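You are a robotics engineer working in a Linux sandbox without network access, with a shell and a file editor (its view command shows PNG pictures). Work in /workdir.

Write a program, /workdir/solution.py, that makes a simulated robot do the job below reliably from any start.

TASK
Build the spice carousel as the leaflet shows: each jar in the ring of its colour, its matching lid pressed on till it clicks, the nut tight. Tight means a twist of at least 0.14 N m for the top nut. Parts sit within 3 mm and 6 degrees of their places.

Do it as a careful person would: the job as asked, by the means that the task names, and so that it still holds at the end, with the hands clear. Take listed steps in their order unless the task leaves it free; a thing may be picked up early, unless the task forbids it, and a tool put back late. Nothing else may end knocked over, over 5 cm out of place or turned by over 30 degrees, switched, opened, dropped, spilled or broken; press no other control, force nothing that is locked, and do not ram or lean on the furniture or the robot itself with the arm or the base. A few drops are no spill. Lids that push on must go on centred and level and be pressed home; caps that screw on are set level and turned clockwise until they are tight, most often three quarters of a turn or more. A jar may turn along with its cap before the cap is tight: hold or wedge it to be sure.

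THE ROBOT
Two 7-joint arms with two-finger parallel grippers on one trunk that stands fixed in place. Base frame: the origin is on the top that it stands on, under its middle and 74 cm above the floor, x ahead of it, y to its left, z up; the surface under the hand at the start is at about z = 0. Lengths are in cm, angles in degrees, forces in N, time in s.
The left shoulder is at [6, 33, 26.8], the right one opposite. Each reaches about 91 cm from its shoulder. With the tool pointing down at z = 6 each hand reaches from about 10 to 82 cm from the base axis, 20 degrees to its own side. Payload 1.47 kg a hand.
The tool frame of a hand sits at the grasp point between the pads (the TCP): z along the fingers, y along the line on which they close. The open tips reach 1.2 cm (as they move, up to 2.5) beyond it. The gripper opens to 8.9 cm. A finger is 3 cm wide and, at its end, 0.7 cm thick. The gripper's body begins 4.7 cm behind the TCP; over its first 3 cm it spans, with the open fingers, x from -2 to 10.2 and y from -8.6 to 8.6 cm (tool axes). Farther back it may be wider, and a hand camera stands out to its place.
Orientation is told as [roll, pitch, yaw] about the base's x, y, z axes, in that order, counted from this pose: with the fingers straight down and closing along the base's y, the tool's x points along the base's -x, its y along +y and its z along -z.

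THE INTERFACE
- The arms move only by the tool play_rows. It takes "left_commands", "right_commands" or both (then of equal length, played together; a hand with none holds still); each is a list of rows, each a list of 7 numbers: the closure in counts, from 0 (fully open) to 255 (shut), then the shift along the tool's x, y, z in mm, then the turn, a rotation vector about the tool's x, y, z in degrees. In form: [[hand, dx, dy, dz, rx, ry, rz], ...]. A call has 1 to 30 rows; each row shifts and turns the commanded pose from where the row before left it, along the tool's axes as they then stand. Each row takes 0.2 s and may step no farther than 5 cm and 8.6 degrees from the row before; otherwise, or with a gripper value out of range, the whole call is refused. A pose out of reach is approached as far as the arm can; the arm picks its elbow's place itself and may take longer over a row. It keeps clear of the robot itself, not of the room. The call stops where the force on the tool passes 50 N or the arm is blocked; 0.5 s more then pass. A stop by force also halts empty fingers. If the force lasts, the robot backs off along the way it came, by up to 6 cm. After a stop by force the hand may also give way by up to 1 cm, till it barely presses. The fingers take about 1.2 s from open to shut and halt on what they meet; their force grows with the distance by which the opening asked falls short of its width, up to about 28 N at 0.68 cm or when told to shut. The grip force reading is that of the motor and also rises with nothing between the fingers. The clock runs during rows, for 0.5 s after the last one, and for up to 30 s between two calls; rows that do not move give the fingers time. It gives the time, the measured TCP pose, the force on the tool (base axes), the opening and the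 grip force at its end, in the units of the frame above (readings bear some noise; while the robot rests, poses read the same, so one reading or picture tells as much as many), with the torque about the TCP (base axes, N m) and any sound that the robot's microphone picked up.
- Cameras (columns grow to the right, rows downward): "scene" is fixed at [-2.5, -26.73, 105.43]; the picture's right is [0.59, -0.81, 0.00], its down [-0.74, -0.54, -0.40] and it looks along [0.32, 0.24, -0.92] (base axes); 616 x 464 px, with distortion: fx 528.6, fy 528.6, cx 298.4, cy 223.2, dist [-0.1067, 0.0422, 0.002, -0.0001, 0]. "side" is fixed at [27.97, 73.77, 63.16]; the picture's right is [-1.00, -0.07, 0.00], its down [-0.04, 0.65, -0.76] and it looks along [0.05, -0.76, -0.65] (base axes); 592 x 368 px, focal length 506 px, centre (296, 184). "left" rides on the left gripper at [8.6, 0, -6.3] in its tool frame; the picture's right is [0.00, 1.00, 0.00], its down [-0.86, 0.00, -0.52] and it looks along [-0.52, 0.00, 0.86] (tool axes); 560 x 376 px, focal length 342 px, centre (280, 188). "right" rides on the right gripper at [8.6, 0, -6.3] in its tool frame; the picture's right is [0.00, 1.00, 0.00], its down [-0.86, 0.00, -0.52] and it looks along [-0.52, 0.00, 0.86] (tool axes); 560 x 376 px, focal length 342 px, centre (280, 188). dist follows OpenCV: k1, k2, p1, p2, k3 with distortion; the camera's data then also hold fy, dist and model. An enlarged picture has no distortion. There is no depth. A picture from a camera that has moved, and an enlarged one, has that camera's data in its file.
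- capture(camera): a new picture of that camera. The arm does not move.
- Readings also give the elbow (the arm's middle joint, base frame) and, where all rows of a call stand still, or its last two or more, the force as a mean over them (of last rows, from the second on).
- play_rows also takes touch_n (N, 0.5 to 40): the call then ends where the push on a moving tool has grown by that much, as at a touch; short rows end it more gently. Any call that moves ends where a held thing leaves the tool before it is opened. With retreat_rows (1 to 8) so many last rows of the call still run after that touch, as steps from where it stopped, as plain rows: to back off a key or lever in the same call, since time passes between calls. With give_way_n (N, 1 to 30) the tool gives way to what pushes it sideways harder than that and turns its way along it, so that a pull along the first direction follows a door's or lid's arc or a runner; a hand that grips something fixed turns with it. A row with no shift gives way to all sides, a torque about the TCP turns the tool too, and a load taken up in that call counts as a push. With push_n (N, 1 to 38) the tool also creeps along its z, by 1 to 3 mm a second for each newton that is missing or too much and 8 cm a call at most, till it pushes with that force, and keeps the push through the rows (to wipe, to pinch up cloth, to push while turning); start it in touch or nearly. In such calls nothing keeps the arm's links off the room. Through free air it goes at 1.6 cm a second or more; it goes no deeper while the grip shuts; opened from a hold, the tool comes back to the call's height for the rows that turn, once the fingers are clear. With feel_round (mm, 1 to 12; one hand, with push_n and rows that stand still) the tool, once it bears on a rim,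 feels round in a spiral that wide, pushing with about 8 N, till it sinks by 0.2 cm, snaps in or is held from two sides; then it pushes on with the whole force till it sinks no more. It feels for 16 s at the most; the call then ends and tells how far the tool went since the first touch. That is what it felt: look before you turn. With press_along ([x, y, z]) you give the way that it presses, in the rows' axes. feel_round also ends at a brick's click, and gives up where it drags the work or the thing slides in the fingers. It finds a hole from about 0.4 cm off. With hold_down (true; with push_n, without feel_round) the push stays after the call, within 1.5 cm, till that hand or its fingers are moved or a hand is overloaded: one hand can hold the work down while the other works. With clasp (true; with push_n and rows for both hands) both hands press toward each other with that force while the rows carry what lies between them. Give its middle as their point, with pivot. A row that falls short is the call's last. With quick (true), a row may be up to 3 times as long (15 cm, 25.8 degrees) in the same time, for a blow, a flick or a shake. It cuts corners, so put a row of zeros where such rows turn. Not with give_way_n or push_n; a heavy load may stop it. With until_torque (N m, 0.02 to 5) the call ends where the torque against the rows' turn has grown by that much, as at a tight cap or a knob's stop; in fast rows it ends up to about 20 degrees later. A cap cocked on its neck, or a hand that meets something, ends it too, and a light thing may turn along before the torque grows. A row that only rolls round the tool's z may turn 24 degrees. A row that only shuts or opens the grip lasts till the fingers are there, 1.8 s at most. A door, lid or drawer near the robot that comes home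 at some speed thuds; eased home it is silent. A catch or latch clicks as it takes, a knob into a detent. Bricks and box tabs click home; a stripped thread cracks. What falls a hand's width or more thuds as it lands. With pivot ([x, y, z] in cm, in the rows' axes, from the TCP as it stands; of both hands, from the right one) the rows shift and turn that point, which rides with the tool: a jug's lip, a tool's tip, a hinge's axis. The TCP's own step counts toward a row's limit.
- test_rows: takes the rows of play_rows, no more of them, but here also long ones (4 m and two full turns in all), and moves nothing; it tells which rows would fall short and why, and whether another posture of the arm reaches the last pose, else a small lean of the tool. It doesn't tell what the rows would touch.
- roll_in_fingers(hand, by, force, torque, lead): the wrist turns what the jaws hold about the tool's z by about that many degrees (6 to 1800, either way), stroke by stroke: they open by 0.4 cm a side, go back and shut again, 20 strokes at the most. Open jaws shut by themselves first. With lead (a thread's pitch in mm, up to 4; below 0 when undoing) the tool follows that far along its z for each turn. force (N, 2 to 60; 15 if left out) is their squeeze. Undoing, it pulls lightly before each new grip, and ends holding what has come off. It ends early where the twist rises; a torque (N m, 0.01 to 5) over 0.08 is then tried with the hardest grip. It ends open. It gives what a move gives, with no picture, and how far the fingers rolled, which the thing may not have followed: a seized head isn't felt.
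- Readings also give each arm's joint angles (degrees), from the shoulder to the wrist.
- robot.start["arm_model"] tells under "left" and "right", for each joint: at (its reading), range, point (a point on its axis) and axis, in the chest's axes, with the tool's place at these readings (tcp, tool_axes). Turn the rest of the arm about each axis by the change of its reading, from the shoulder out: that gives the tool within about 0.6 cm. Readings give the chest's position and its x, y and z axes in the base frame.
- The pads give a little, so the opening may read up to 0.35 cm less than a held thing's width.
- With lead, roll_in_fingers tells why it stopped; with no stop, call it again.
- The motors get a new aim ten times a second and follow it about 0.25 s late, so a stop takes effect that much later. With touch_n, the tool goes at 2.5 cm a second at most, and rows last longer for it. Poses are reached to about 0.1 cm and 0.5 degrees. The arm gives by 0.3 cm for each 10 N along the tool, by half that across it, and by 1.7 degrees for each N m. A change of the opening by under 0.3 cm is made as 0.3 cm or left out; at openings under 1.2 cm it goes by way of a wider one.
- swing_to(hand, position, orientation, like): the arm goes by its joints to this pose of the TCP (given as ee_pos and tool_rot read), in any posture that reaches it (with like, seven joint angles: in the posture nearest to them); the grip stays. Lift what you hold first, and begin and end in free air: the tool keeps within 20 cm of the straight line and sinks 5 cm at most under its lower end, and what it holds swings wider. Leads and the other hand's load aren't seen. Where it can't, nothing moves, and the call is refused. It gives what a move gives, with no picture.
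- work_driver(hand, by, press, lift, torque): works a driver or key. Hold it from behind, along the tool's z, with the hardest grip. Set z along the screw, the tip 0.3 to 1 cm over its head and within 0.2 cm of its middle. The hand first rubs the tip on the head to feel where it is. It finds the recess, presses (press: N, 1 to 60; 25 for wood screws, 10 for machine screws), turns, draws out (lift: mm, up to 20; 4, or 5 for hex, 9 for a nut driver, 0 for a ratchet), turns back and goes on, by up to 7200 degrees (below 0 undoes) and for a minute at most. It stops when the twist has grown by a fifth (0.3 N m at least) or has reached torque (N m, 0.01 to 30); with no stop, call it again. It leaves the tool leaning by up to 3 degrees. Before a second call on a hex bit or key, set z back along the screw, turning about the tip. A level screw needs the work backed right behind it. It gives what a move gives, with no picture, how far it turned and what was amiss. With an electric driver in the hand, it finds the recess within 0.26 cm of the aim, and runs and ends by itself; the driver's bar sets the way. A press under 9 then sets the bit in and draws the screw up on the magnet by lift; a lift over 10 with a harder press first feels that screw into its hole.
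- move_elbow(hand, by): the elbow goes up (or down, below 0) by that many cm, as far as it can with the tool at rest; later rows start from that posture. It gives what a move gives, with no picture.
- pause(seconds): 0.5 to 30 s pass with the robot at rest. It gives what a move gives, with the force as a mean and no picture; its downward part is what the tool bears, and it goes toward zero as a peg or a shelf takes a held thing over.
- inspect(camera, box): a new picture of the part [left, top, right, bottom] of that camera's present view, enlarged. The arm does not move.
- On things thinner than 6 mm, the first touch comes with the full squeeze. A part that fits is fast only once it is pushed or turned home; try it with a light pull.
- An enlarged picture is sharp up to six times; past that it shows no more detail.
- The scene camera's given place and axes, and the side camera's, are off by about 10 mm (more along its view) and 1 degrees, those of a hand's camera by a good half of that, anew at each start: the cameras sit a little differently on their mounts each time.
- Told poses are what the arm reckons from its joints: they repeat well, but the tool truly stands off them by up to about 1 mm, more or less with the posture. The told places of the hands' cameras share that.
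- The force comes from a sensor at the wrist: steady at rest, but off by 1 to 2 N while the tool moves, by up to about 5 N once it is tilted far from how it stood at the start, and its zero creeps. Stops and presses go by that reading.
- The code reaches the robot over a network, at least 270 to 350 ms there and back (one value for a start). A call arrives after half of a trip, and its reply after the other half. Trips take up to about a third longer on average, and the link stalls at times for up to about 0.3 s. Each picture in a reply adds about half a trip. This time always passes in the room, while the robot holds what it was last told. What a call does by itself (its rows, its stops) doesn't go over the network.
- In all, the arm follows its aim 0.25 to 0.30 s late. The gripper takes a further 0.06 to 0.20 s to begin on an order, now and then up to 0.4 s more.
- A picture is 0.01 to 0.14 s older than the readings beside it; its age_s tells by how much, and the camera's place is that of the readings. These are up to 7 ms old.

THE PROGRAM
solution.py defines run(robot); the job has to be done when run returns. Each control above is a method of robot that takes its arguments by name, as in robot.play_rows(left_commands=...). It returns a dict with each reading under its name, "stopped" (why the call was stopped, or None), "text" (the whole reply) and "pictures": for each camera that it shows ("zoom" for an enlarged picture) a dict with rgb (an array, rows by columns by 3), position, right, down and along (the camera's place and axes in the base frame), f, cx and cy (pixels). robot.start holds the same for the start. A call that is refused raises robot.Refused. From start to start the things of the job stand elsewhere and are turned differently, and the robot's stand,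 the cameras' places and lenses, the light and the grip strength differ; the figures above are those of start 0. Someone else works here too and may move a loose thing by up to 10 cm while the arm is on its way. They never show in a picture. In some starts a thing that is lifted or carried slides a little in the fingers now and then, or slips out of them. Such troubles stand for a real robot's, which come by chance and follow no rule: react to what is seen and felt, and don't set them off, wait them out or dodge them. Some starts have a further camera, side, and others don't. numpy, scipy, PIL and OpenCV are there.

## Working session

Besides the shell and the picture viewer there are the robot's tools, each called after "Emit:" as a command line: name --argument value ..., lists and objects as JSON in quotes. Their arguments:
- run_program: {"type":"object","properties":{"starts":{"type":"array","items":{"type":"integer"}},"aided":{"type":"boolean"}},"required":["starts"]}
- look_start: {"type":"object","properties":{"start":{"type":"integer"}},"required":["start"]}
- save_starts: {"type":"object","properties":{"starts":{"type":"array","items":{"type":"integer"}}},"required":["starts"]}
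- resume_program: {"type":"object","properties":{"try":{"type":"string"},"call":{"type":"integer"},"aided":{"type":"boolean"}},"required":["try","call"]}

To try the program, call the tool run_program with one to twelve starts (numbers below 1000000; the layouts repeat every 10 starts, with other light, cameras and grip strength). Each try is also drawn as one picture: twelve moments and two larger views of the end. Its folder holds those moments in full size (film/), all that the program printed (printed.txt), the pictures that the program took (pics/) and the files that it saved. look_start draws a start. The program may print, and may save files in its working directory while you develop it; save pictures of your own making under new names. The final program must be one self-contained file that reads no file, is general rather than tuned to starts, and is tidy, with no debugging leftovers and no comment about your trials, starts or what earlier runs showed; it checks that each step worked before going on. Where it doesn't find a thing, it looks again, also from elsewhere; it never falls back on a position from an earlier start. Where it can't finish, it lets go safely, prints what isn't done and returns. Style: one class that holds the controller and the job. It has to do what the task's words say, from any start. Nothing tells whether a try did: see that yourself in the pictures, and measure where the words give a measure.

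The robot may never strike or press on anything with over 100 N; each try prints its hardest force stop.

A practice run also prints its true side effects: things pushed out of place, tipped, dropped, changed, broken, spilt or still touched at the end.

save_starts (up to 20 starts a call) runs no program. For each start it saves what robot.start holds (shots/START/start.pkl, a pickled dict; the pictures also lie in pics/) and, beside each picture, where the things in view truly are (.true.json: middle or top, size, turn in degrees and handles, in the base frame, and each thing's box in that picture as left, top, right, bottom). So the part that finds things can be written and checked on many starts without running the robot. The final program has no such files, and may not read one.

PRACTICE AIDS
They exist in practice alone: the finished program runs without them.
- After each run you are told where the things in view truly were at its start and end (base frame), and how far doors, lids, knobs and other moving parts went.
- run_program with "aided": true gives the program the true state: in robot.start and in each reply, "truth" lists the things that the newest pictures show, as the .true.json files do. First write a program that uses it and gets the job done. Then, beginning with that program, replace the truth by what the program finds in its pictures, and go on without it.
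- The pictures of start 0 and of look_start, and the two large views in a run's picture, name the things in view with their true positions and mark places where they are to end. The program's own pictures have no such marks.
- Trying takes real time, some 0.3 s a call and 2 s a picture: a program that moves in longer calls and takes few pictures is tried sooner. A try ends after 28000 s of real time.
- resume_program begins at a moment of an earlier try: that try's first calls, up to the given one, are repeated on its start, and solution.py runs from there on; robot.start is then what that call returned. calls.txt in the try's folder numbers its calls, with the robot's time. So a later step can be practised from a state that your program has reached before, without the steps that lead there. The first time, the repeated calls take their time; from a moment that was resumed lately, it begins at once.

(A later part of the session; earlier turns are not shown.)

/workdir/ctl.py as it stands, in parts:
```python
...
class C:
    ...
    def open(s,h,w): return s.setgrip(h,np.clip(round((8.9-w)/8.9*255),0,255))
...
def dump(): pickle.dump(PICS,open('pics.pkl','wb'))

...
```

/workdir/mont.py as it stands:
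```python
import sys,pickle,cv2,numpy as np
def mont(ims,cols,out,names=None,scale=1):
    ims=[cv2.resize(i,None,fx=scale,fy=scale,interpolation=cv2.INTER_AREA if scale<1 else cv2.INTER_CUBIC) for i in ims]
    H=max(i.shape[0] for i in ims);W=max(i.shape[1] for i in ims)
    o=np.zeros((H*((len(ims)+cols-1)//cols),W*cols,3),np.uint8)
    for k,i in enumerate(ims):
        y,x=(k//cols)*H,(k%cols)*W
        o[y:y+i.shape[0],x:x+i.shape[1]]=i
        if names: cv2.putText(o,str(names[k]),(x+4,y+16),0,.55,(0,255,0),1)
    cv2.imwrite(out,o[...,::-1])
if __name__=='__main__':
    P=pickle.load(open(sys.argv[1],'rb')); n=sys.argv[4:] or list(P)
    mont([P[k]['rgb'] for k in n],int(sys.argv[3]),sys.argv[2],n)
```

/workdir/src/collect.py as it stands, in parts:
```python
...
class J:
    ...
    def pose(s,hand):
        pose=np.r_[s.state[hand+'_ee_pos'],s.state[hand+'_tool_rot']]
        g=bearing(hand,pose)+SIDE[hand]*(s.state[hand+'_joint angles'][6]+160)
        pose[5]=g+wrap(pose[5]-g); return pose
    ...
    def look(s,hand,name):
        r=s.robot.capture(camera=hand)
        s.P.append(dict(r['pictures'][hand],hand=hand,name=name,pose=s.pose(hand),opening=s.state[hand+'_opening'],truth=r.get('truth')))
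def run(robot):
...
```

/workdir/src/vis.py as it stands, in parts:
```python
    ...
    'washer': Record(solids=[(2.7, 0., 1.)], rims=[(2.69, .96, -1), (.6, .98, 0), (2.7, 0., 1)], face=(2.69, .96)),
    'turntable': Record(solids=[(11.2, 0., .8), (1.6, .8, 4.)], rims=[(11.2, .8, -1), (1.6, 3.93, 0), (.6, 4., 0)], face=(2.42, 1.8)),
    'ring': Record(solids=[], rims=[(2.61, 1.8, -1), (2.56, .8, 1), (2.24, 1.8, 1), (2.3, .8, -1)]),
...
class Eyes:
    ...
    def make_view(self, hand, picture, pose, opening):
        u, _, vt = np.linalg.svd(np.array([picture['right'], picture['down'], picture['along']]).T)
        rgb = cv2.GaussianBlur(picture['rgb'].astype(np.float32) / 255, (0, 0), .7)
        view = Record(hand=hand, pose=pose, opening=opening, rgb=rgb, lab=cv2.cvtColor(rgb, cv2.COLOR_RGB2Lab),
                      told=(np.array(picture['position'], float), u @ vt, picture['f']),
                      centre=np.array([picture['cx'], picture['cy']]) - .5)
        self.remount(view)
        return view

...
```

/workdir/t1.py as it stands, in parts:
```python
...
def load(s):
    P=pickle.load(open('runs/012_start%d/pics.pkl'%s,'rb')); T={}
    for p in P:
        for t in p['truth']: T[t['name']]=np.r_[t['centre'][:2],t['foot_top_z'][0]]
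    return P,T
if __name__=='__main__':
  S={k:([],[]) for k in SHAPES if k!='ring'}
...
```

```bash
cd /workdir && cat > src/p1_head.py <<'E'
"""Builds the spice carousel in the leaflet's order: washer, turntable, sleeve, nut, jars, lids.

Lengths are in cm and angles in degrees. A pose is [x, y, z, roll, tilt, yaw] of a TCP in the base frame;
a thing's pos is the middle of its underside. Everything is found with the two hand cameras.
"""
from itertools import product
from types import SimpleNamespace as Record

import cv2
import numpy as np
from scipy.ndimage import maximum_filter
from scipy.optimize import linear_sum_assignment
from scipy.spatial.transform import Rotation

# The robot.
SIDE = {'left': 1, 'right': -1}
OTHER = {'left': 'right', 'right': 'left'}
SHOULDER = {'left': np.array([6., 33., 26.8]), 'right': np.array([6., -33., 26.8])}
LENS, GAZE = np.array([8.6, 0., -6.3]), np.array([-.516, 0., .857])
WIDEST = 8.88
STANDS = [(6., y, r, 0., top) for y in (-33., 33.) for r, top in ((6.4, 1.2), (4.8, 22.))] + [(0., 0., 6.2, 0., 100.)]
UP = np.array([0., 0., 1.])

# The parts. solids: (radius, bottom, top). rims: circles that show as edges, (radius, height, side), where
# side 1 is the half that faces the camera, -1 the other half and 0 both. face: the circle that is searched for.
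SHAPES = {
    'foot': Record(solids=[(7., 0., 1.14), (.5, 1.8, 15.3), (.4, 15.3, 16.7)], face=(7., 1.14),
                   rims=[(7., 1.14, -1), (7., 0., 1)]),
    'washer': Record(solids=[(2.7, 0., 1.)], face=(2.69, .96), rims=[(2.69, .96, -1), (.6, .98, 0), (2.7, 0., 1)]),
    'turntable': Record(solids=[(11.2, 0., .8), (1.6, .8, 4.)], face=(2.42, 1.8),
                        rims=[(11.2, .8, -1), (1.6, 3.93, 0), (.6, 4., 0)]),
    'ring': Record(solids=[], rims=[(2.61, 1.8, -1), (2.56, .8, 1), (2.24, 1.8, 1), (2.3, .8, -1)]),
    'sleeve': Record(solids=[(1.3, 0., 8.45)], face=(1.28, 8.45), rims=[(1.28, 8.43, 0), (.58, 8.45, 0), (1.3, 0., 1)]),
    'nut': Record(solids=[(1.2, 0., 1.8), (1.72, 1.8, 3.3)], face=(1.72, 2.9),
                  rims=[(1.72, 3.1, -1), (1.7, 1.9, 1), (1.2, 0., 1)]),
    'jar': Record(solids=[(2.15, 0., 5.8), (2.05, 5.8, 6.9), (1.83, 6.9, 8.05)], face=(1.8, 8.05),
                  rims=[(1.8, 8.05, -1), (1.87, 6.93, 1), (2.1, 5.8, 1), (2.15, 4.6, 1), (2.15, 1.8, 1)]),
    'hole': Record(solids=[], rims=[(.21, 8.05, 0)]),
    'lid': Record(solids=[(2.25, 0., 1.6)], face=(2.23, 1.6), rims=[(2.23, 1.58, -1), (2.25, 0., 1)]),
}
RING_PITCH, HOLE_PITCH = 8.3, .87
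# Hue, saturation and lightness (Lab) of the eight colours.
COLOURS = {'red': (35, 1.3, 45), 'orange': (58, 1.1, 58), 'yellow': (86, .95, 68), 'green': (138, .9, 52),
           'blue': (280, .7, 42), 'purple': (318, 1., 35), 'black': (70, .07, 22), 'white': (70, .1, 80)}
GRID = .1


def wrap(angle, period=360.):
    return (angle + period / 2) % period - period / 2


def unit(degrees):
    """Level unit vectors at these bearings."""
    a = np.radians(degrees)
    return np.stack([np.cos(a), np.sin(a), 0 * a], -1)


def turn(vector):
    return Rotation.from_rotvec(vector, degrees=True).as_matrix()


def ramp(value, zero, one):
    return np.clip((value - zero) / (one - zero), 0, 1)


def apart(a, b):
    """Distance as seen from above."""
    return np.linalg.norm(np.asarray(a)[..., :2] - np.asarray(b)[..., :2], axis=-1)


def bearing(origin, point):
    return np.degrees(np.arctan2(point[..., 1] - origin[1], point[..., 0] - origin[0]))


def axes_of(pose):
    return Rotation.from_euler('xyz', pose[..., 3:], degrees=True).as_matrix() @ np.diag([-1., 1., -1.])


def tip_depth(opening):
    """How far the fingertips reach beyond the TCP."""
    return np.sqrt(5.5 ** 2 - (opening / 2 - .9) ** 2) - 2.99


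def project(view, points):
    q = (points - view.eye) @ view.axes
    return view.centre + view.f * q[..., :2] / np.maximum(q[..., 2:], .5)


def cast(view, pixel, height):
    """Where the ray through a pixel meets a level plane."""
    ray = view.axes @ np.r_[(pixel - view.centre) / view.f, 1.]
    return view.eye + ray * (height - view.eye[2]) / min(ray[2], -.01)


def sample(image, pixels):
    flat = pixels.reshape(-1, 2).astype(np.float32)
    values = cv2.remap(image, np.resize(flat, (len(flat) // 1000 + 1, 1000, 2)), None, cv2.INTER_LINEAR)
    return values.reshape((-1,) + image.shape[2:])[:len(flat)].reshape(pixels.shape[:-1] + image.shape[2:])


def hidden(points, eye, cylinders):
    """Which points the upright cylinders (x, y, radius, bottom, top) hide from the eye."""
    c = np.reshape(cylinders, (1, -1, 5))
    ray = (eye - points)[:, None]
    rise = np.where(abs(ray[..., 2]) < 1e-6, 1e-6, ray[..., 2])
    first, last = np.sort([(c[..., 3] + .1 - points[:, 2:]) / rise, (c[..., 4] - .1 - points[:, 2:]) / rise], 0).clip(0, 1)
    off = c[..., :2] - points[:, None, :2]
    t = ((off * ray[..., :2]).sum(-1) / ((ray[..., :2] ** 2).sum(-1) + 1e-9)).clip(first, last)
    return ((last > first) & (apart(t[..., None] * ray, off) < c[..., 2] - .1)).any(1)


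def colour_gap(lab, colour):
    """How unlike a named colour Lab values are; below 1 is a match."""
    hue, saturation, lightness = COLOURS[colour]
    seen = np.hypot(lab[..., 1], lab[..., 2]) / (lab[..., 0] + 10)
    if saturation < .3:
        beyond = (lab[..., 0] - lightness) * (1 if colour == 'black' else -1)
        return np.hypot(np.maximum(seen - .15, 0) / .2, np.maximum(beyond, 0) / 35)
    off = wrap(np.degrees(np.arctan2(lab[..., 2], lab[..., 1])) - hue)
    return np.hypot(off / 22, np.maximum(saturation - seen, 0) / (.75 * saturation))


E
cat > src/p3_vision.py <<'E'
    # ------------------------------------------------------------------ pictures

    def look(self, hand):
        """Takes a picture with a hand's camera."""
        picture = self.robot.capture(camera=hand)['pictures'][hand]
        u, _, vt = np.linalg.svd(np.array([picture['right'], picture['down'], picture['along']]).T)
        rgb = cv2.GaussianBlur(picture['rgb'].astype(np.float32) / 255, (0, 0), .7)
        view = Record(hand=hand, pose=self.pose(hand), opening=self.state[hand + '_opening'],
                      lab=cv2.cvtColor(rgb, cv2.COLOR_RGB2Lab), centre=np.array([picture['cx'], picture['cy']]) - .5,
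                      told=(np.array(picture['position'], float), u @ vt, picture['f']))
        self.remount(view)
        return view

    def remount(self, view):
        """Corrects a view's camera by the calibration, and marks what the fingers leave clear."""
        place, axes, f = view.told
        mount = self.mount[view.hand]
        view.eye, view.axes, view.f = place + axes @ mount[:3], axes @ turn(mount[3:6]), f * (1 + mount[6])
        view.clear = np.zeros(view.lab.shape[:2], np.float32)
        view.clear[3:-3, 3:-3] = 1
        half, tip, slack = view.opening / 2, tip_depth(view.opening), .1 if mount.any() else .6
        for side in (-1, 1):
            section = (half - slack, tip + slack), (half + 1.1 + slack, tip + slack), (half - slack, tip - 4), (half + 2.5, tip - 4.5)
            corners = np.array([(x, side * y, z) for x in (-1.5 - slack, 1.5 + slack) for y, z in section])
            self.blank(view, view.pose[:3] + corners @ axes_of(view.pose).T)

    @staticmethod
    def blank(view, points):
        cv2.fillConvexPoly(view.clear, cv2.convexHull(project(view, points).round().astype(np.int32)), 0)

    def cylinders(self, but=()):
        """The solids of all things that stand somewhere."""
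        return [(*t.pos[:2], radius, t.pos[2] + bottom, t.pos[2] + top) for t in self.things.values()
                if t.state in ('loose', 'fitted') and t.name not in but for radius, bottom, top in SHAPES[t.kind].solids]

    def visible(self, view, points, but=()):
        return (sample(view.clear, project(view, points)) > .9) & ~hidden(points, view.eye, self.cylinders(but))

    @staticmethod
    def flatten(view, height, middle, reach):
        """The picture as a map of a level plane: its corner, colours, edge directions and valid part."""
        rows, columns = view.clear.shape
        seen = np.array([cast(view, np.array(c), height)[:2] for c in product((0, columns), (0, rows))])
        low = np.maximum(seen.min(0), np.subtract(middle[:2], reach))
        high = np.maximum(np.minimum(seen.max(0), np.add(middle[:2], reach)), low + 1)
        xs, ys = np.arange(low[0], high[0], GRID), np.arange(low[1], high[1], GRID)
        pixels = project(view, np.stack(np.broadcast_arrays(xs[None], ys[:, None], height), -1)).astype(np.float32)
        blur = GRID / 2 * view.f / np.linalg.norm(view.eye - [*middle[:2], height])
        lab = cv2.remap(cv2.GaussianBlur(view.lab, (0, 0), blur) if blur > .7 else view.lab, pixels, None, cv2.INTER_LINEAR)
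        valid = cv2.erode(cv2.remap(view.clear, pixels, None, cv2.INTER_NEAREST), np.ones((3, 3)))
        dx, dy = (cv2.Sobel(lab, -1, a, 1 - a, scale=1 / 8) for a in (1, 0))
        xx, yy, xy = (cv2.transform(a * b, np.ones((1, 3))) for a, b in ((dx, dx), (dy, dy), (dx, dy)))
        return Record(low=low, lab=lab, valid=valid, edges=((xx - yy) + 2j * xy) / (xx + yy + 1) * valid)

    @staticmethod
    def around(image, radius, order=0, width=.08):
        """At each place of a map, the mean over a circle round it, weighted by a harmonic of the bearing."""
        t = np.arange(-int(radius / GRID) - 4, int(radius / GRID) + 5) * GRID
        z = t[None] + 1j * t[:, None]
        kernel = np.exp(-.5 * ((abs(z) - radius) / width) ** 2)
        kernel = kernel / kernel.sum() * np.exp(-1j * order * np.angle(z))
        pairs = [(image.real, kernel.real)] + ([(-image.imag, kernel.imag)] if np.iscomplexobj(image) else [])
        return sum(cv2.filter2D(a.astype(np.float32), -1, b, borderType=cv2.BORDER_CONSTANT) for a, b in pairs)

    def detect(self, view, kind, middle=(30., -5.), reach=(27., 58.), floor=.3):
        """Places where the view shows the top of a thing of this kind, the likeliest first."""
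        radius, top = SHAPES[kind].face
        plan = self.flatten(view, floor + top, middle, np.add(reach, radius + RING_PITCH * (kind == 'turntable')))
        score = self.around(plan.edges, radius, 2, .15 if kind in ('turntable', 'foot', 'nut') else .08)
        score /= np.maximum(self.around(plan.valid, radius), .75)
        if kind == 'turntable':
            rings = np.maximum(score - .3, 0)
            pattern = self.around(rings + 0j, RING_PITCH, 8, .15) + 1j * self.around(-1j * rings, RING_PITCH, 8, .15)
            score = np.tanh(abs(pattern) * 12)
        elif kind in ('washer', 'sleeve'):
            score = np.sqrt(score.clip(0) * self.around(plan.edges, .58, 2).clip(0))
        peaks = (score == maximum_filter(score, 21)) & (score > .35) & (plan.valid > 0)
        bearings, found = np.arange(0, 360, 10), []
        spokes = unit(bearings)[:, :2] / GRID
        for i, j in np.argwhere(peaks[1:-1, 1:-1]) + 1:
            cell = np.array([k + (a - c) / (2 * (a - 2 * b + c) - 1e-9)
                             for k, (a, b, c) in ((j, score[i, j - 1:j + 2]), (i, score[i - 1:i + 2, j]))])
            face = np.median(sample(plan.lab, cell + .76 * radius * spokes), axis=0)
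            core = sample(plan.lab, cell + .3 * spokes)[:, 0].mean()
            busy = sample(abs(plan.edges), cell + np.array([.25, .4, .55])[:, None, None] * radius * spokes).mean()
            grey, pierced = ramp(np.hypot(*face[1:]) / (face[0] + 10), .45, .3), ramp(face[0] - core, 3, 12)
            likeness = {'foot': grey * ramp(face[0], 65, 50), 'nut': grey * ramp(face[0], 50, 35), 'turntable': 1.,
                        'washer': grey * pierced, 'sleeve': (1 - grey) * pierced, 'lid': ramp(busy, .65, .3),
                        'jar': grey * ramp(face[0], 30, 45) * (.6 + .4 * ramp(busy, .15, .35))}[kind]
            holes = -sample(plan.lab, cell + HOLE_PITCH * spokes)[:, 0] @ np.exp(6j * np.radians(bearings))
            pos = np.r_[plan.low + GRID * cell, floor]
            if score[i, j] * likeness > .35 and (abs(pos[:2] - middle[:2]) < reach).all():
                found.append(Record(kind=kind, view=view, pos=pos, pixel=project(view, pos + top * UP),
                                    score=score[i, j] * likeness,
                                    yaw=np.angle(pattern[i, j], deg=True) / 8 if kind == 'turntable' else np.angle(holes, deg=True) / 6))
        return sorted(found, key=lambda f: -f.score)

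    # ------------------------------------------------------------------ fitting shapes to pictures

    def pieces(self, thing, holes):
        """The round shapes that a thing is made of or carries, with their places on it."""
        pieces = [(thing.kind, np.zeros(3))]
        if thing.kind == 'jar' and holes:
            pieces += [('hole', place) for place in np.vstack([np.zeros(3), HOLE_PITCH * unit(np.arange(0, 360, 60))])]
        if thing.kind == 'turntable':
            pieces += [('ring', RING_PITCH * unit(45 * k)) for k in range(8)]
            pieces += [(t.kind, self.seat(t)) for t in self.things.values() if t.colour and t.state == 'fitted']
        return pieces

    def outline(self, thing, view, holes):
        """Points on the edges of a thing that the view should show, their directions and outward normals."""
        eye, parts, solids = (view.eye - thing.pos) @ thing.rot, [], []
        for kind, place in self.pieces(thing, holes):
            for radius, height, side in SHAPES[kind].rims:
                out = unit(np.linspace(0, 360, int(np.clip(16 * radius, 8, 80)), endpoint=False))
                points = place + radius * out + height * UP
                facing = ((eye - points) * out).sum(1) / np.linalg.norm(eye - points, axis=1)
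                parts.append(np.hstack([points, np.cross(UP, out), out])[side * facing >= .05 * abs(side)])
            for radius, bottom, top in SHAPES[kind].solids:
                solids.append((*place[:2], radius, place[2] + bottom, place[2] + top))
                if top - bottom > 1.2 and apart(eye, place) > 1.5 * radius:
                    spread = np.degrees(np.arccos(radius / apart(eye, place)))
                    for out in unit(bearing(place, eye) + np.array([-spread, spread])):
                        heights = np.arange(bottom + .3, top - .2, .35)
                        parts.append([np.r_[place + radius * out + h * UP, UP, out] for h in heights])
        parts = np.vstack(parts)
        parts = parts[~hidden(parts[:, :3], eye, solids)]
        parts = parts[self.visible(view, thing.pos + parts[:, :3] @ thing.rot.T, but=(thing.name,))]
        return parts[:, :3], parts[:, 3:6], parts[:, 6:]

    def trace(self, thing, view, window):
        """Finds a thing's edges within a window (cm) of where they are expected."""
        points, along, out = self.outline(thing, view, holes=window < .2)
        world = thing.pos + (points + thing.swell * out) @ thing.rot.T
        pixels = project(view, world)
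        tangent = project(view, world + .01 * along @ thing.rot.T) - pixels
        tangent /= np.linalg.norm(tangent, axis=1, keepdims=True) + 1e-9
        normal = tangent[:, ::-1] * [1, -1]
        scale = view.f / np.linalg.norm(view.eye - (world.mean(0) if len(world) else thing.pos))
        width = max(2., round(window * scale))
        steps = np.arange(-width - 1, width + 1.1, .5)
        lines = pixels[:, None] + steps[:, None] * normal[:, None]
        profile = sum(sample(view.lab, lines + k * tangent[:, None]) for k in (-1, 0, 1)) / 3
        slope, steps = np.linalg.norm(profile[:, 2:] - profile[:, :-2], axis=2), steps[2:-2]
        peak = (slope[:, 1:-1] >= slope[:, 2:]) & (slope[:, 1:-1] >= slope[:, :-2])
        best = np.argmax(peak * np.sqrt(slope[:, 1:-1]) * np.exp(-(steps / width) ** 2), axis=1)
        a, b, c = (slope[np.arange(len(best)), best + k] for k in range(3))
        offset = steps[best] + (.25 * (a - c) / np.minimum(a - 2 * b + c, -1e-6)).clip(-.5, .5)
        weight = ramp(b, .7, 3.) * (b >= np.maximum(a, c))
        return Record(thing=thing, view=view, points=points, out=out, normal=normal, weight=weight, soft=width / 3,
                      pixels=pixels + offset[:, None] * normal,
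                      match=(ramp(b, .7, 1.5) * (weight > 0) * (abs(offset) < max(.8, .06 * scale))).sum() / max(len(b), 15))

    def adjust(self, things, marks, slack, calibrate):
        """One robust Gauss-Newton step of the things' poses, and maybe the camera mounts, toward the marks.

        slack says how far each thing may stray from its prior: shift, turn and a swelling of its radii.
        """
        first = {id(t): 14 + 7 * k for k, t in enumerate(things)}
        strayed = np.concatenate([self.mount[hand] * calibrate for hand in SIDE] + [t.strayed for t in things])
        mount_slack = np.array([1., 1., 1.5, 1., 1., 1., .002]) if calibrate else np.full(7, 1e-6)
        prior = np.concatenate([mount_slack] * 2 + [slack(t) for t in things]) ** -2.
        blocks = []
        for m in marks:
            thing, view = m.thing, m.view
            arm = (m.points + thing.swell * m.out) @ thing.rot.T
            q = (thing.pos + arm - view.eye) @ view.axes
            lateral = (m.normal * q[:, :2]).sum(1) / q[:, 2]
            by_q = view.f / q[:, 2:] * np.c_[m.normal, -lateral]
            by_world = by_q @ view.axes.T
            jacobian = np.c_[-by_q, np.radians(np.cross(by_q, q)), view.f * lateral, by_world @ thing.frame,
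                             np.radians(np.cross(arm, by_world)) @ thing.frame, (by_world * (m.out @ thing.rot.T)).sum(1)]
            columns = np.r_[np.arange(7) + 7 * (view.hand == 'right'), np.arange(7) + first[id(thing)]]
            miss = (m.normal * (project(view, thing.pos + arm) - m.pixels)).sum(1)
            blocks.append((jacobian, columns, miss, m.weight * 2 / np.sqrt(1 + m.weight.sum() / 20), m.soft))
        step = np.zeros(len(prior))
        for _ in range(5):
            hessian, gradient = np.diag(prior), prior * strayed
            for jacobian, columns, miss, weight, soft in blocks:
                weighted = jacobian.T * weight / (1 + ((miss + jacobian @ step[columns]) / soft) ** 2)
                hessian[np.ix_(columns, columns)] += weighted @ jacobian
                gradient[columns] += weighted @ miss
            step = -np.linalg.solve(hessian, gradient)
        for thing in things:
            change = step[first[id(thing)]:][:7]
            thing.strayed = thing.strayed + change
            thing.pos, thing.rot = thing.pos + thing.frame @ change[:3], turn(thing.frame @ change[3:6]) @ thing.rot
            thing.swell += change[6]
        if calibrate:
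            self.mount = {hand: self.mount[hand] + step[7 * k:7 * k + 7] for k, hand in enumerate(SIDE)}
            for view in {id(m.view): m.view for m in marks}.values():
                self.remount(view)

    @staticmethod
    def slack(thing):
        if thing.state == 'held':
            return np.array([.3, .05, .3, .7, 3., 2., .02])
        if thing.state == 'fitted':
            return np.array([.2, .2, .06, .8, .8, 10., .02])
        return np.array([1., 1., .02 if thing.kind == 'foot' else .25, .01, .01, 10., .03])

    def fit(self, things, windows=(.4, .3, .19, .12, .1), calibrate=False):
        """Fits things to the views that show them; returns the share of edges matched in the last one."""
        for thing in things:
            thing.strayed, thing.swell = np.zeros(7), 0.
        for window in windows:
            marks = [self.trace(thing, view, window) for thing in things for view in thing.views]
            self.adjust(things, marks, self.slack, calibrate)
        return self.trace(things[-1], things[-1].views[-1], .15).match

    # ------------------------------------------------------------------ telling things and colours apart

    @staticmethod
    def new_thing(found):
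        return Record(name=None, kind=found.kind, colour=None, state='loose', pos=found.pos.copy(), rot=turn(found.yaw * UP),
                      views=[found.view], frame=np.eye(3), strayed=np.zeros(7), swell=0.)

    def tint(self, thing, points, views):
        """The median colour of points on a thing; views that show a jar's side count for more."""
        points, colours = thing.pos + points @ thing.rot.T, []
        for view in views:
            keep = self.visible(view, points, but=(thing.name,))
            if thing.kind == 'jar':
                sight = (view.eye - points) / np.linalg.norm(view.eye - points, axis=1, keepdims=True)
                facing = ((points - thing.pos)[:, :2] * sight[:, :2]).sum(1) / 2
                keep = np.repeat(np.arange(len(points)), (keep * (10 * facing).clip(0) ** 2).astype(int))
            colours.append(sample(view.lab, project(view, points[keep])))
        colours = np.vstack(colours)
        return np.median(colours, axis=0) if len(colours) else None

    def colour_gaps(self, thing, views):
        circle = unit(np.arange(0, 360, 10))
        tint = self.tint(thing, 2.07 * circle + 6.35 * UP if thing.kind == 'jar' else 1.4 * circle + 1.6 * UP, views)
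        return np.array([1.5 if tint is None else colour_gap(tint, colour) for colour in COLOURS])

    def gather(self, found, reach):
        """Groups the finds of several views into things, those seen best first."""
        groups = []
        for f in sorted(found, key=lambda f: -f.score):
            f.pos = cast(f.view, f.pixel, .3 + SHAPES[f.kind].face[1]) - SHAPES[f.kind].face[1] * UP
            near = [g for g in groups if g.kind == f.kind and apart(g.pos, f.pos) < reach]
            if not near:
                groups.append(self.new_thing(f))
                groups[-1].finds = [f]
            elif all(v is not f.view for v in near[0].views):
                near[0].views.append(f.view)
                near[0].finds.append(f)
                near[0].pos = np.mean([other.pos for other in near[0].finds], axis=0)
        for group in groups:
            group.score = sum(f.score ** 2 for f in group.finds)
        return sorted(groups, key=lambda g: -g.score)

    def explained(self, thing):
        """Whether a find is the robot's stand, or lies where another thing is known to be."""
        taken = STANDS + [c for c in self.cylinders(but=(thing.name,)) if c[3] < thing.pos[2] + SHAPES[thing.kind].solids[-1][2]]
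        return any(apart(thing.pos, c) < c[2] + SHAPES[thing.kind].solids[0][0] - 1. for c in taken)

    def take_stock(self, found):
        """Names the things still missing among the finds of several views."""
        groups = [g for g in self.gather(found, .9) if len(g.views) > 1]
        for kind in ('turntable', 'foot', 'jar', 'lid', 'washer', 'sleeve', 'nut'):
            names = [f'{colour} {kind}' for colour in COLOURS] if kind in ('jar', 'lid') else [kind]
            wanted = [k for k, name in enumerate(names) if name not in self.things]
            choice = []
            for group in groups:
                if wanted and group.kind == kind and not self.explained(group) and all(apart(group.pos, g.pos) > 3.5 for g in choice):
                    choice.append(group)
            if not choice:
                continue
            gaps = np.array([self.colour_gaps(g, g.views)[wanted] if len(names) > 1 else [0.] for g in choice])
            cost = gaps.clip(0, 2) - np.array([np.log(g.score) for g in choice])[:, None]
            for i, j in zip(*linear_sum_assignment(cost)):
                if gaps[i, j] < 1.4:
                    thing = choice[i]
                    thing.name, thing.colour = names[wanted[j]], list(COLOURS)[wanted[j]] if len(names) > 1 else None
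                    self.things[thing.name] = thing

    def calibrate(self, found):
        """Finds how the hand cameras truly sit, by making the views of the same things agree."""
        for reach, soft in ((2.5, 6.), (2.5, 3.), (1.2, 1.5), (.8, 1.)):
            groups = [g for g in self.gather([f for f in found if f.score > .6], reach) if len(g.views) > 2]
            marks = [Record(thing=g, view=f.view, points=np.tile(SHAPES[g.kind].face[1] * UP, (2, 1)), out=np.zeros((2, 3)),
                            normal=np.eye(2), pixels=f.pixel, weight=np.full(2, .3), soft=soft) for g in groups for f in g.finds]
            self.adjust(groups, marks, self.slack, True)
        self.take_stock(found)
        if self.things:
            self.fit(list(self.things.values()), (.4, .3, .3, .19, .12, .1), calibrate=True)

    def read_rings(self):
        """Tells which ring of the turntable has which colour."""
        table, circle = self.things['turntable'], 2.43 * unit(np.arange(0, 360, 10)) + 1.8 * UP
        tints = [self.tint(table, RING_PITCH * unit(45 * k) + circle, table.views) for k in range(8)]
        gaps = np.array([[1.5 if tint is None else colour_gap(tint, colour) for tint in tints] for colour in COLOURS])
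        self.rings = dict(zip(COLOURS, 45 * linear_sum_assignment(gaps.clip(0, 3))[1]))

E
cat > t3.py <<'E'
import sys,pickle,time
src=open('src/p1_head.py').read()+'class Job:\n'+open('src/p3_vision.py').read()
exec(src)
np.set_printoptions(suppress=True,linewidth=170,precision=2)
TN={'carousel foot':'foot','thrust washer':'washer','spice turntable':'turntable','bamboo sleeve':'sleeve','top nut':'nut'}
for a,b in zip('cayenne mace turmeric thyme poppy sumac nigella sesame'.split(),COLOURS): TN[a+' jar']=b+' jar'; TN[b+' jar lid']=b+' lid'
class Fake:
    def capture(s,camera): return {'pictures':{camera:s.p}}
def mk(P):
    j=Job(); j.robot=Fake(); j.things={}; j.mount={h:np.zeros(7) for h in SIDE}; V=[]
    for p in P:
        j.robot.p=p; j.pose=lambda h:p['pose']; j.state={p['hand']+'_opening':p['opening']}; V.append(j.look(p['hand']))
    return j,V
def load(s):
    P=pickle.load(open('runs/012_start%d/pics.pkl'%s,'rb')); T={}
    for p in P:
        for t in p['truth']: T[TN[t['name']]]=np.r_[t['centre'][:2],t['foot_top_z'][0]]
    return P,T
if __name__=='__main__':
  ALL={}
  for s in (2,13,6,17,5,14):
    P,T=load(s); j,V=mk(P); t0=time.time()
    found=[f for v in V for k in ('turntable','foot','jar','lid','washer','sleeve','nut') for f in j.detect(v,k)]
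    t1=time.time(); j.calibrate(found); j.read_rings()
    print(s,len(found),len(j.things),'t %.1f %.1f'%(t1-t0,time.time()-t1),j.mount['left']*[1,1,1,1,1,1,100],j.mount['right']*[1,1,1,1,1,1,100],[int(a) for a in j.rings.values()])
    print('   ',' '.join('%s%s%d'%(n,(t.pos-T[n]).round(2).tolist() if n in T else t.pos.round(1).tolist(),len(t.views)) for n,t in j.things.items()).replace(', ',','))
    j.pose=None;j.robot=None
    pickle.dump((j.things,j.mount,j.rings,T),open('/tmp/j%d.pkl'%s,'wb'))
E
python3 t3.py
```

```text
2 249 21 t 6.4 1.2 [-0.19  0.29 -1.22 -0.08 -0.66 -0.02  0.04] [ 0.39  0.26  0.67 -0.21  0.05  0.44  0.27] [180, 225, 270, 315, 135, 45, 0, 90]
    turntable[-0.14,-0.04,0.1]5 foot[0.01,0.07,0.29]6 black jar[0.15,0.07,0.09]6 blue jar[0.14,0.05,0.12]5 orange jar[0.17,0.05,0.1]5 red jar[0.15,0.03,0.13]5 white jar[0.18,0.03,0.14]5 yellow jar[0.12,-0.03,0.16]4 green jar[0.12,0.08,0.04]3 purple jar[0.17,0.02,0.16]3 yellow lid[0.21,0.03,0.08]5 red lid[0.2,0.05,0.06]5 orange lid[0.24,0.04,0.06]5 blue lid[44.2,22.3,0.5]5 green lid[21.4,30.0,0.4]5 white lid[29.0,30.0,0.4]5 black lid[36.7,30.0,0.3]4 purple lid[3.8,18.6,0.2]2 washer[-0.02,0.08,0.26]5 sleeve[-0.1,0.08,0.1]3 nut[-0.14,0.05,0.26]3
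13 209 18 t 6.0 0.9 [ 0.04 -0.39 -0.45  0.38 -0.7   0.24  0.33] [-0.31 -0.21  0.88 -0.2   0.46 -0.15 -0.13] [180, 225, 270, 315, 90, 0, 45, 135]
    turntable[0.08,0.01,0.03]5 foot[0.11,-0.03,0.28]5 blue jar[0.01,-0.02,0.09]5 green jar[-0.01,-0.01,0.06]5 red jar[0.03,-0.02,0.16]5 orange jar[0.01,0.0,0.07]5 black jar[-0.04,-0.05,0.13]3 purple jar[0.05,-0.01,0.11]3 white jar[0.04,-0.01,0.15]3 yellow jar[0.06,-0.03,0.17]2 purple lid[18.7,32.3,-0.1]4 yellow lid[0.05,0.03,0.02]4 red lid[0.03,0.03,0.02]4 white lid[33.8,39.9,0.4]3 green lid[26.2,39.9,0.4]2 orange lid[-7.56,0.02,0.02]2 black lid[23.5,-40.0,0.2]4 washer[0.04,-0.01,0.03]5
6 244 20 t 6.3 1.0 [ 0.45  0.31  0.69  0.16 -0.72  0.34 -0.11] [ 0.62 -0.44 -0.98 -0.03 -0.39  0.55 -0.11] [180, 225, 270, 315, 0, 45, 90, 135]
    turntable[0.05,0.1,0.14]4 foot[0.08,0.16,0.29]6 blue jar[0.09,0.01,0.04]6 orange jar[0.1,0.08,0.23]6 green jar[0.09,-0.0,0.03]5 white jar[0.1,0.05,0.12]4 red jar[0.11,0.04,0.07]3 black jar[0.18,-0.06,0.07]4 yellow jar[0.08,0.07,0.13]2 red lid[0.08,0.0,0.06]5 green lid[26.2,29.9,0.4]5 yellow lid[0.09,0.04,0.06]5 purple lid[19.5,23.2,0.0]5 white lid[33.8,29.9,0.4]4 black lid[41.5,29.9,0.5]5 blue lid[49.1,22.3,0.4]4 orange lid[0.03,0.06,0.05]2 washer[-0.04,0.12,-0.06]4 sleeve[-0.01,0.18,-0.07]3 nut[0.03,0.12,0.07]5
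17 198 21 t 5.8 1.0 [-0.05  0.12 -0.04 -0.16 -0.56 -0.51 -0.16] [ 0.1  -0.16 -0.37 -0.68 -0.11  0.35  0.04] [180, 225, 270, 315, 0, 45, 90, 135]
    turntable[0.04,0.04,0.01]4 foot[-0.04,-0.02,0.29]6 orange jar[-0.04,-0.09,0.1]5 green jar[-0.05,-0.09,0.09]5 blue jar[-0.03,-0.08,0.16]4 red jar[-0.02,-0.06,0.11]4 white jar[-0.04,-0.07,0.1]4 black jar[-0.02,-0.17,0.12]2 purple jar[-0.04,-0.06,0.09]2 yellow jar[-0.03,-0.04,0.09]2 red lid[-0.05,-0.1,0.1]5 green lid[26.1,29.8,0.5]5 white lid[33.7,29.8,0.4]4 blue lid[48.9,22.2,0.5]4 black lid[41.3,29.8,0.5]5 orange lid[-0.06,-0.07,0.1]4 purple lid[6.1,16.5,0.1]2 yellow lid[-0.05,-0.07,0.07]3 washer[0.02,0.02,-0.0]6 sleeve[-0.02,0.03,-0.1]2 nut[0.04,0.04,0.02]5
5 204 21 t 5.9 1.1 [-0.68  0.41 -0.6  -0.27 -0.65  0.02  0.05] [ 0.54  0.14 -0.99 -0.29 -0.16 -0.2   0.12] [45, 180, 270, 315, 225, 90, 0, 135]
    turntable[-0.11,0.14,-0.0]5 foot[-0.01,0.08,0.28]4 blue jar[0.09,-0.01,0.11]6 orange jar[0.08,-0.03,0.1]5 green jar[0.1,0.01,0.15]5 white jar[0.07,-0.02,0.13]5 red jar[0.07,-0.01,0.13]4 black jar[0.11,0.01,0.13]4 purple jar[0.07,-0.02,0.14]2 yellow jar[0.07,-0.03,0.13]2 yellow lid[0.08,-0.03,0.12]5 green lid[26.3,29.9,0.5]5 red lid[0.1,-0.04,0.09]5 purple lid[15.3,8.2,0.1]4 white lid[33.9,29.9,0.4]4 blue lid[49.1,22.3,0.5]4 orange lid[0.05,-0.05,0.12]4 black lid[41.5,29.8,0.5]5 washer[0.08,0.11,0.11]5 sleeve[-0.09,0.17,-0.05]4 nut[-0.1,0.21,0.08]4
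14 261 20 t 5.8 0.9 [-0.21  0.23  1.1  -0.08 -0.1  -0.09 -0.05] [-0.33 -0.12  0.36 -0.36 -0.18  0.06  0.11] [180, 225, 270, 315, 90, 45, 0, 135]
    turntable[0.0,-0.11,0.06]4 foot[-0.07,-0.11,0.3]5 blue jar[-0.12,0.07,0.12]6 orange jar[-0.13,0.02,0.02]5 red jar[-0.11,0.06,0.12]4 white jar[-0.12,0.07,0.11]4 black jar[-0.19,0.13,0.13]3 yellow jar[-0.12,0.05,0.09]2 purple jar[-0.1,0.06,0.1]2 purple lid[28.5,15.4,0.5]6 yellow lid[-0.11,0.07,0.12]5 red lid[-0.11,0.08,0.13]5 green lid[26.1,30.0,0.6]5 blue lid[48.9,22.4,0.5]4 black lid[41.3,30.0,0.5]5 white lid[33.7,30.0,0.5]4 orange lid[-0.09,0.06,0.1]2 washer[0.02,-0.16,0.31]6 sleeve[-0.13,-0.15,0.1]4 nut[-0.01,-0.15,0.19]5
```

```bash
cd /workdir && cat > t4.py <<'E'
from t3 import *
from mont import mont
def hsl(t): return '(%d,%.2f,%d)'%(np.degrees(np.arctan2(t[2],t[1]))%360,np.hypot(t[1],t[2])/(t[0]+10),t[0]) if t is not None else '-'
def overlay(j,v,things):
    im=(cv2.cvtColor(v.lab,cv2.COLOR_Lab2RGB)*255).clip(0,255).astype(np.uint8); im=cv2.resize(im,None,fx=2,fy=2,interpolation=cv2.INTER_CUBIC)
    for t in things:
        p=j.outline(t,v,True)[0]
        for u in project(v,t.pos+p@t.rot.T): cv2.circle(im,tuple(np.round((u+.5)*2-.5).astype(int)),1,(0,255,255),-1)
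    return im
if __name__=='__main__':
  ims=[]
  for s in (2,13,6,17,5,14):
    j=Job(); j.things,j.mount,j.rings,T=pickle.load(open('/tmp/j%d.pkl'%s,'rb'))
    t=j.things['turntable']; c=unit(np.arange(0,360,10))
    print(s,'yaw',bearing([0,0],t.rot[:,0]).round(1),'ring',*[hsl(j.tint(t,RING_PITCH*unit(45*k+180)+2.43*c+1.8*UP,t.views)) for k in range(8)])
    print('  jar ',*[hsl(j.tint(t,2.07*c+6.35*UP,t.views)) for n in COLOURS for t in [j.things.get(n+' jar')] if t])
    print('  lid ',*[hsl(j.tint(t,1.4*c+1.6*UP,t.views)) for n in COLOURS for t in [j.things.get(n+' lid')] if t])
    if s in(5,2):
        for n in('turntable','red jar'): ims.append(overlay(j,j.things[n].views[0],j.things.values()))
  mont(ims,2,'view/a.png',None,.85)
E
python3 t4.py
```

```text
2 yaw 5.0 ring (69,0.57,39) (71,0.57,37) (77,0.58,36) (76,0.50,33) (71,0.45,39) (72,0.47,44) (75,0.43,51) (74,0.50,46)
  jar  (38,1.27,34) (55,1.03,50) (84,0.86,69) (133,0.82,38) (281,0.69,29) (327,0.85,30) (64,0.18,13) (77,0.16,72)
  lid  (37,1.04,51) (56,1.00,62) (86,0.76,82) (135,0.73,53) (282,0.65,44) (325,0.72,41) (68,0.12,23) (82,0.13,90)
13 yaw 1.4 ring (56,0.69,24) (62,0.69,24) (79,0.66,29) (95,0.53,30) (327,0.15,27) (7,0.32,29) (74,0.41,29) (74,0.32,35)
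  jar  (36,1.27,17) (55,1.07,28) (85,0.88,43) (133,0.73,25) (282,0.65,12) (325,0.89,16) (76,0.16,8) (71,0.13,55)
  lid  (36,1.18,33) (50,0.05,21) (86,0.84,57) (136,0.78,49) (323,0.74,40) (74,0.09,17) (80,0.13,84)
6 yaw -0.1 ring (37,1.00,32) (58,0.87,44) (89,0.77,55) (135,0.71,38) (283,0.66,33) (322,0.66,35) (72,0.15,25) (86,0.08,76)
  jar  (37,1.26,24) (56,1.00,44) (86,0.86,48) (134,0.76,23) (281,0.61,20) (72,0.19,8) (81,0.15,55)
  lid  (35,1.10,37) (55,0.94,49) (86,0.78,65) (136,0.67,46) (282,0.77,31) (324,0.87,24) (70,0.11,16) (82,0.12,75)
17 yaw 0.0 ring (39,1.08,39) (55,0.95,49) (82,0.79,60) (130,0.72,42) (284,0.46,36) (338,0.61,39) (64,0.32,27) (76,0.15,88)
  jar  (38,1.26,32) (54,1.03,49) (83,0.85,56) (132,0.80,40) (283,0.63,30) (326,0.90,30) (63,0.37,13) (70,0.16,69)
  lid  (37,1.13,59) (57,1.00,64) (87,0.76,81) (135,0.72,49) (282,0.71,40) (325,0.75,32) (64,0.13,22) (77,0.13,87)
5 yaw 2.0 ring (63,0.68,34) (64,0.69,35) (75,0.67,38) (100,0.55,35) (66,0.43,41) (52,0.41,41) (69,0.50,38) (69,0.46,42)
  jar  (38,1.26,31) (55,1.03,43) (84,0.84,54) (134,0.79,37) (281,0.73,29) (326,0.91,32) (72,0.20,12) (75,0.16,65)
  lid  (35,1.03,49) (57,0.89,66) (87,0.76,82) (135,0.70,56) (281,0.69,44) (324,0.91,30) (70,0.12,23) (84,0.11,93)
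14 yaw -1.5 ring (52,0.75,38) (61,0.82,39) (79,0.77,39) (100,0.58,35) (51,0.20,34) (31,0.32,40) (71,0.37,38) (75,0.32,56)
  jar  (37,1.23,35) (57,0.97,59) (86,0.85,59) (280,0.64,34) (323,0.89,35) (74,0.27,18) (86,0.14,77)
  lid  (37,1.06,60) (61,0.93,68) (92,0.75,88) (136,0.79,80) (280,0.69,46) (323,0.90,58) (83,0.10,28) (180,0.00,99)
```

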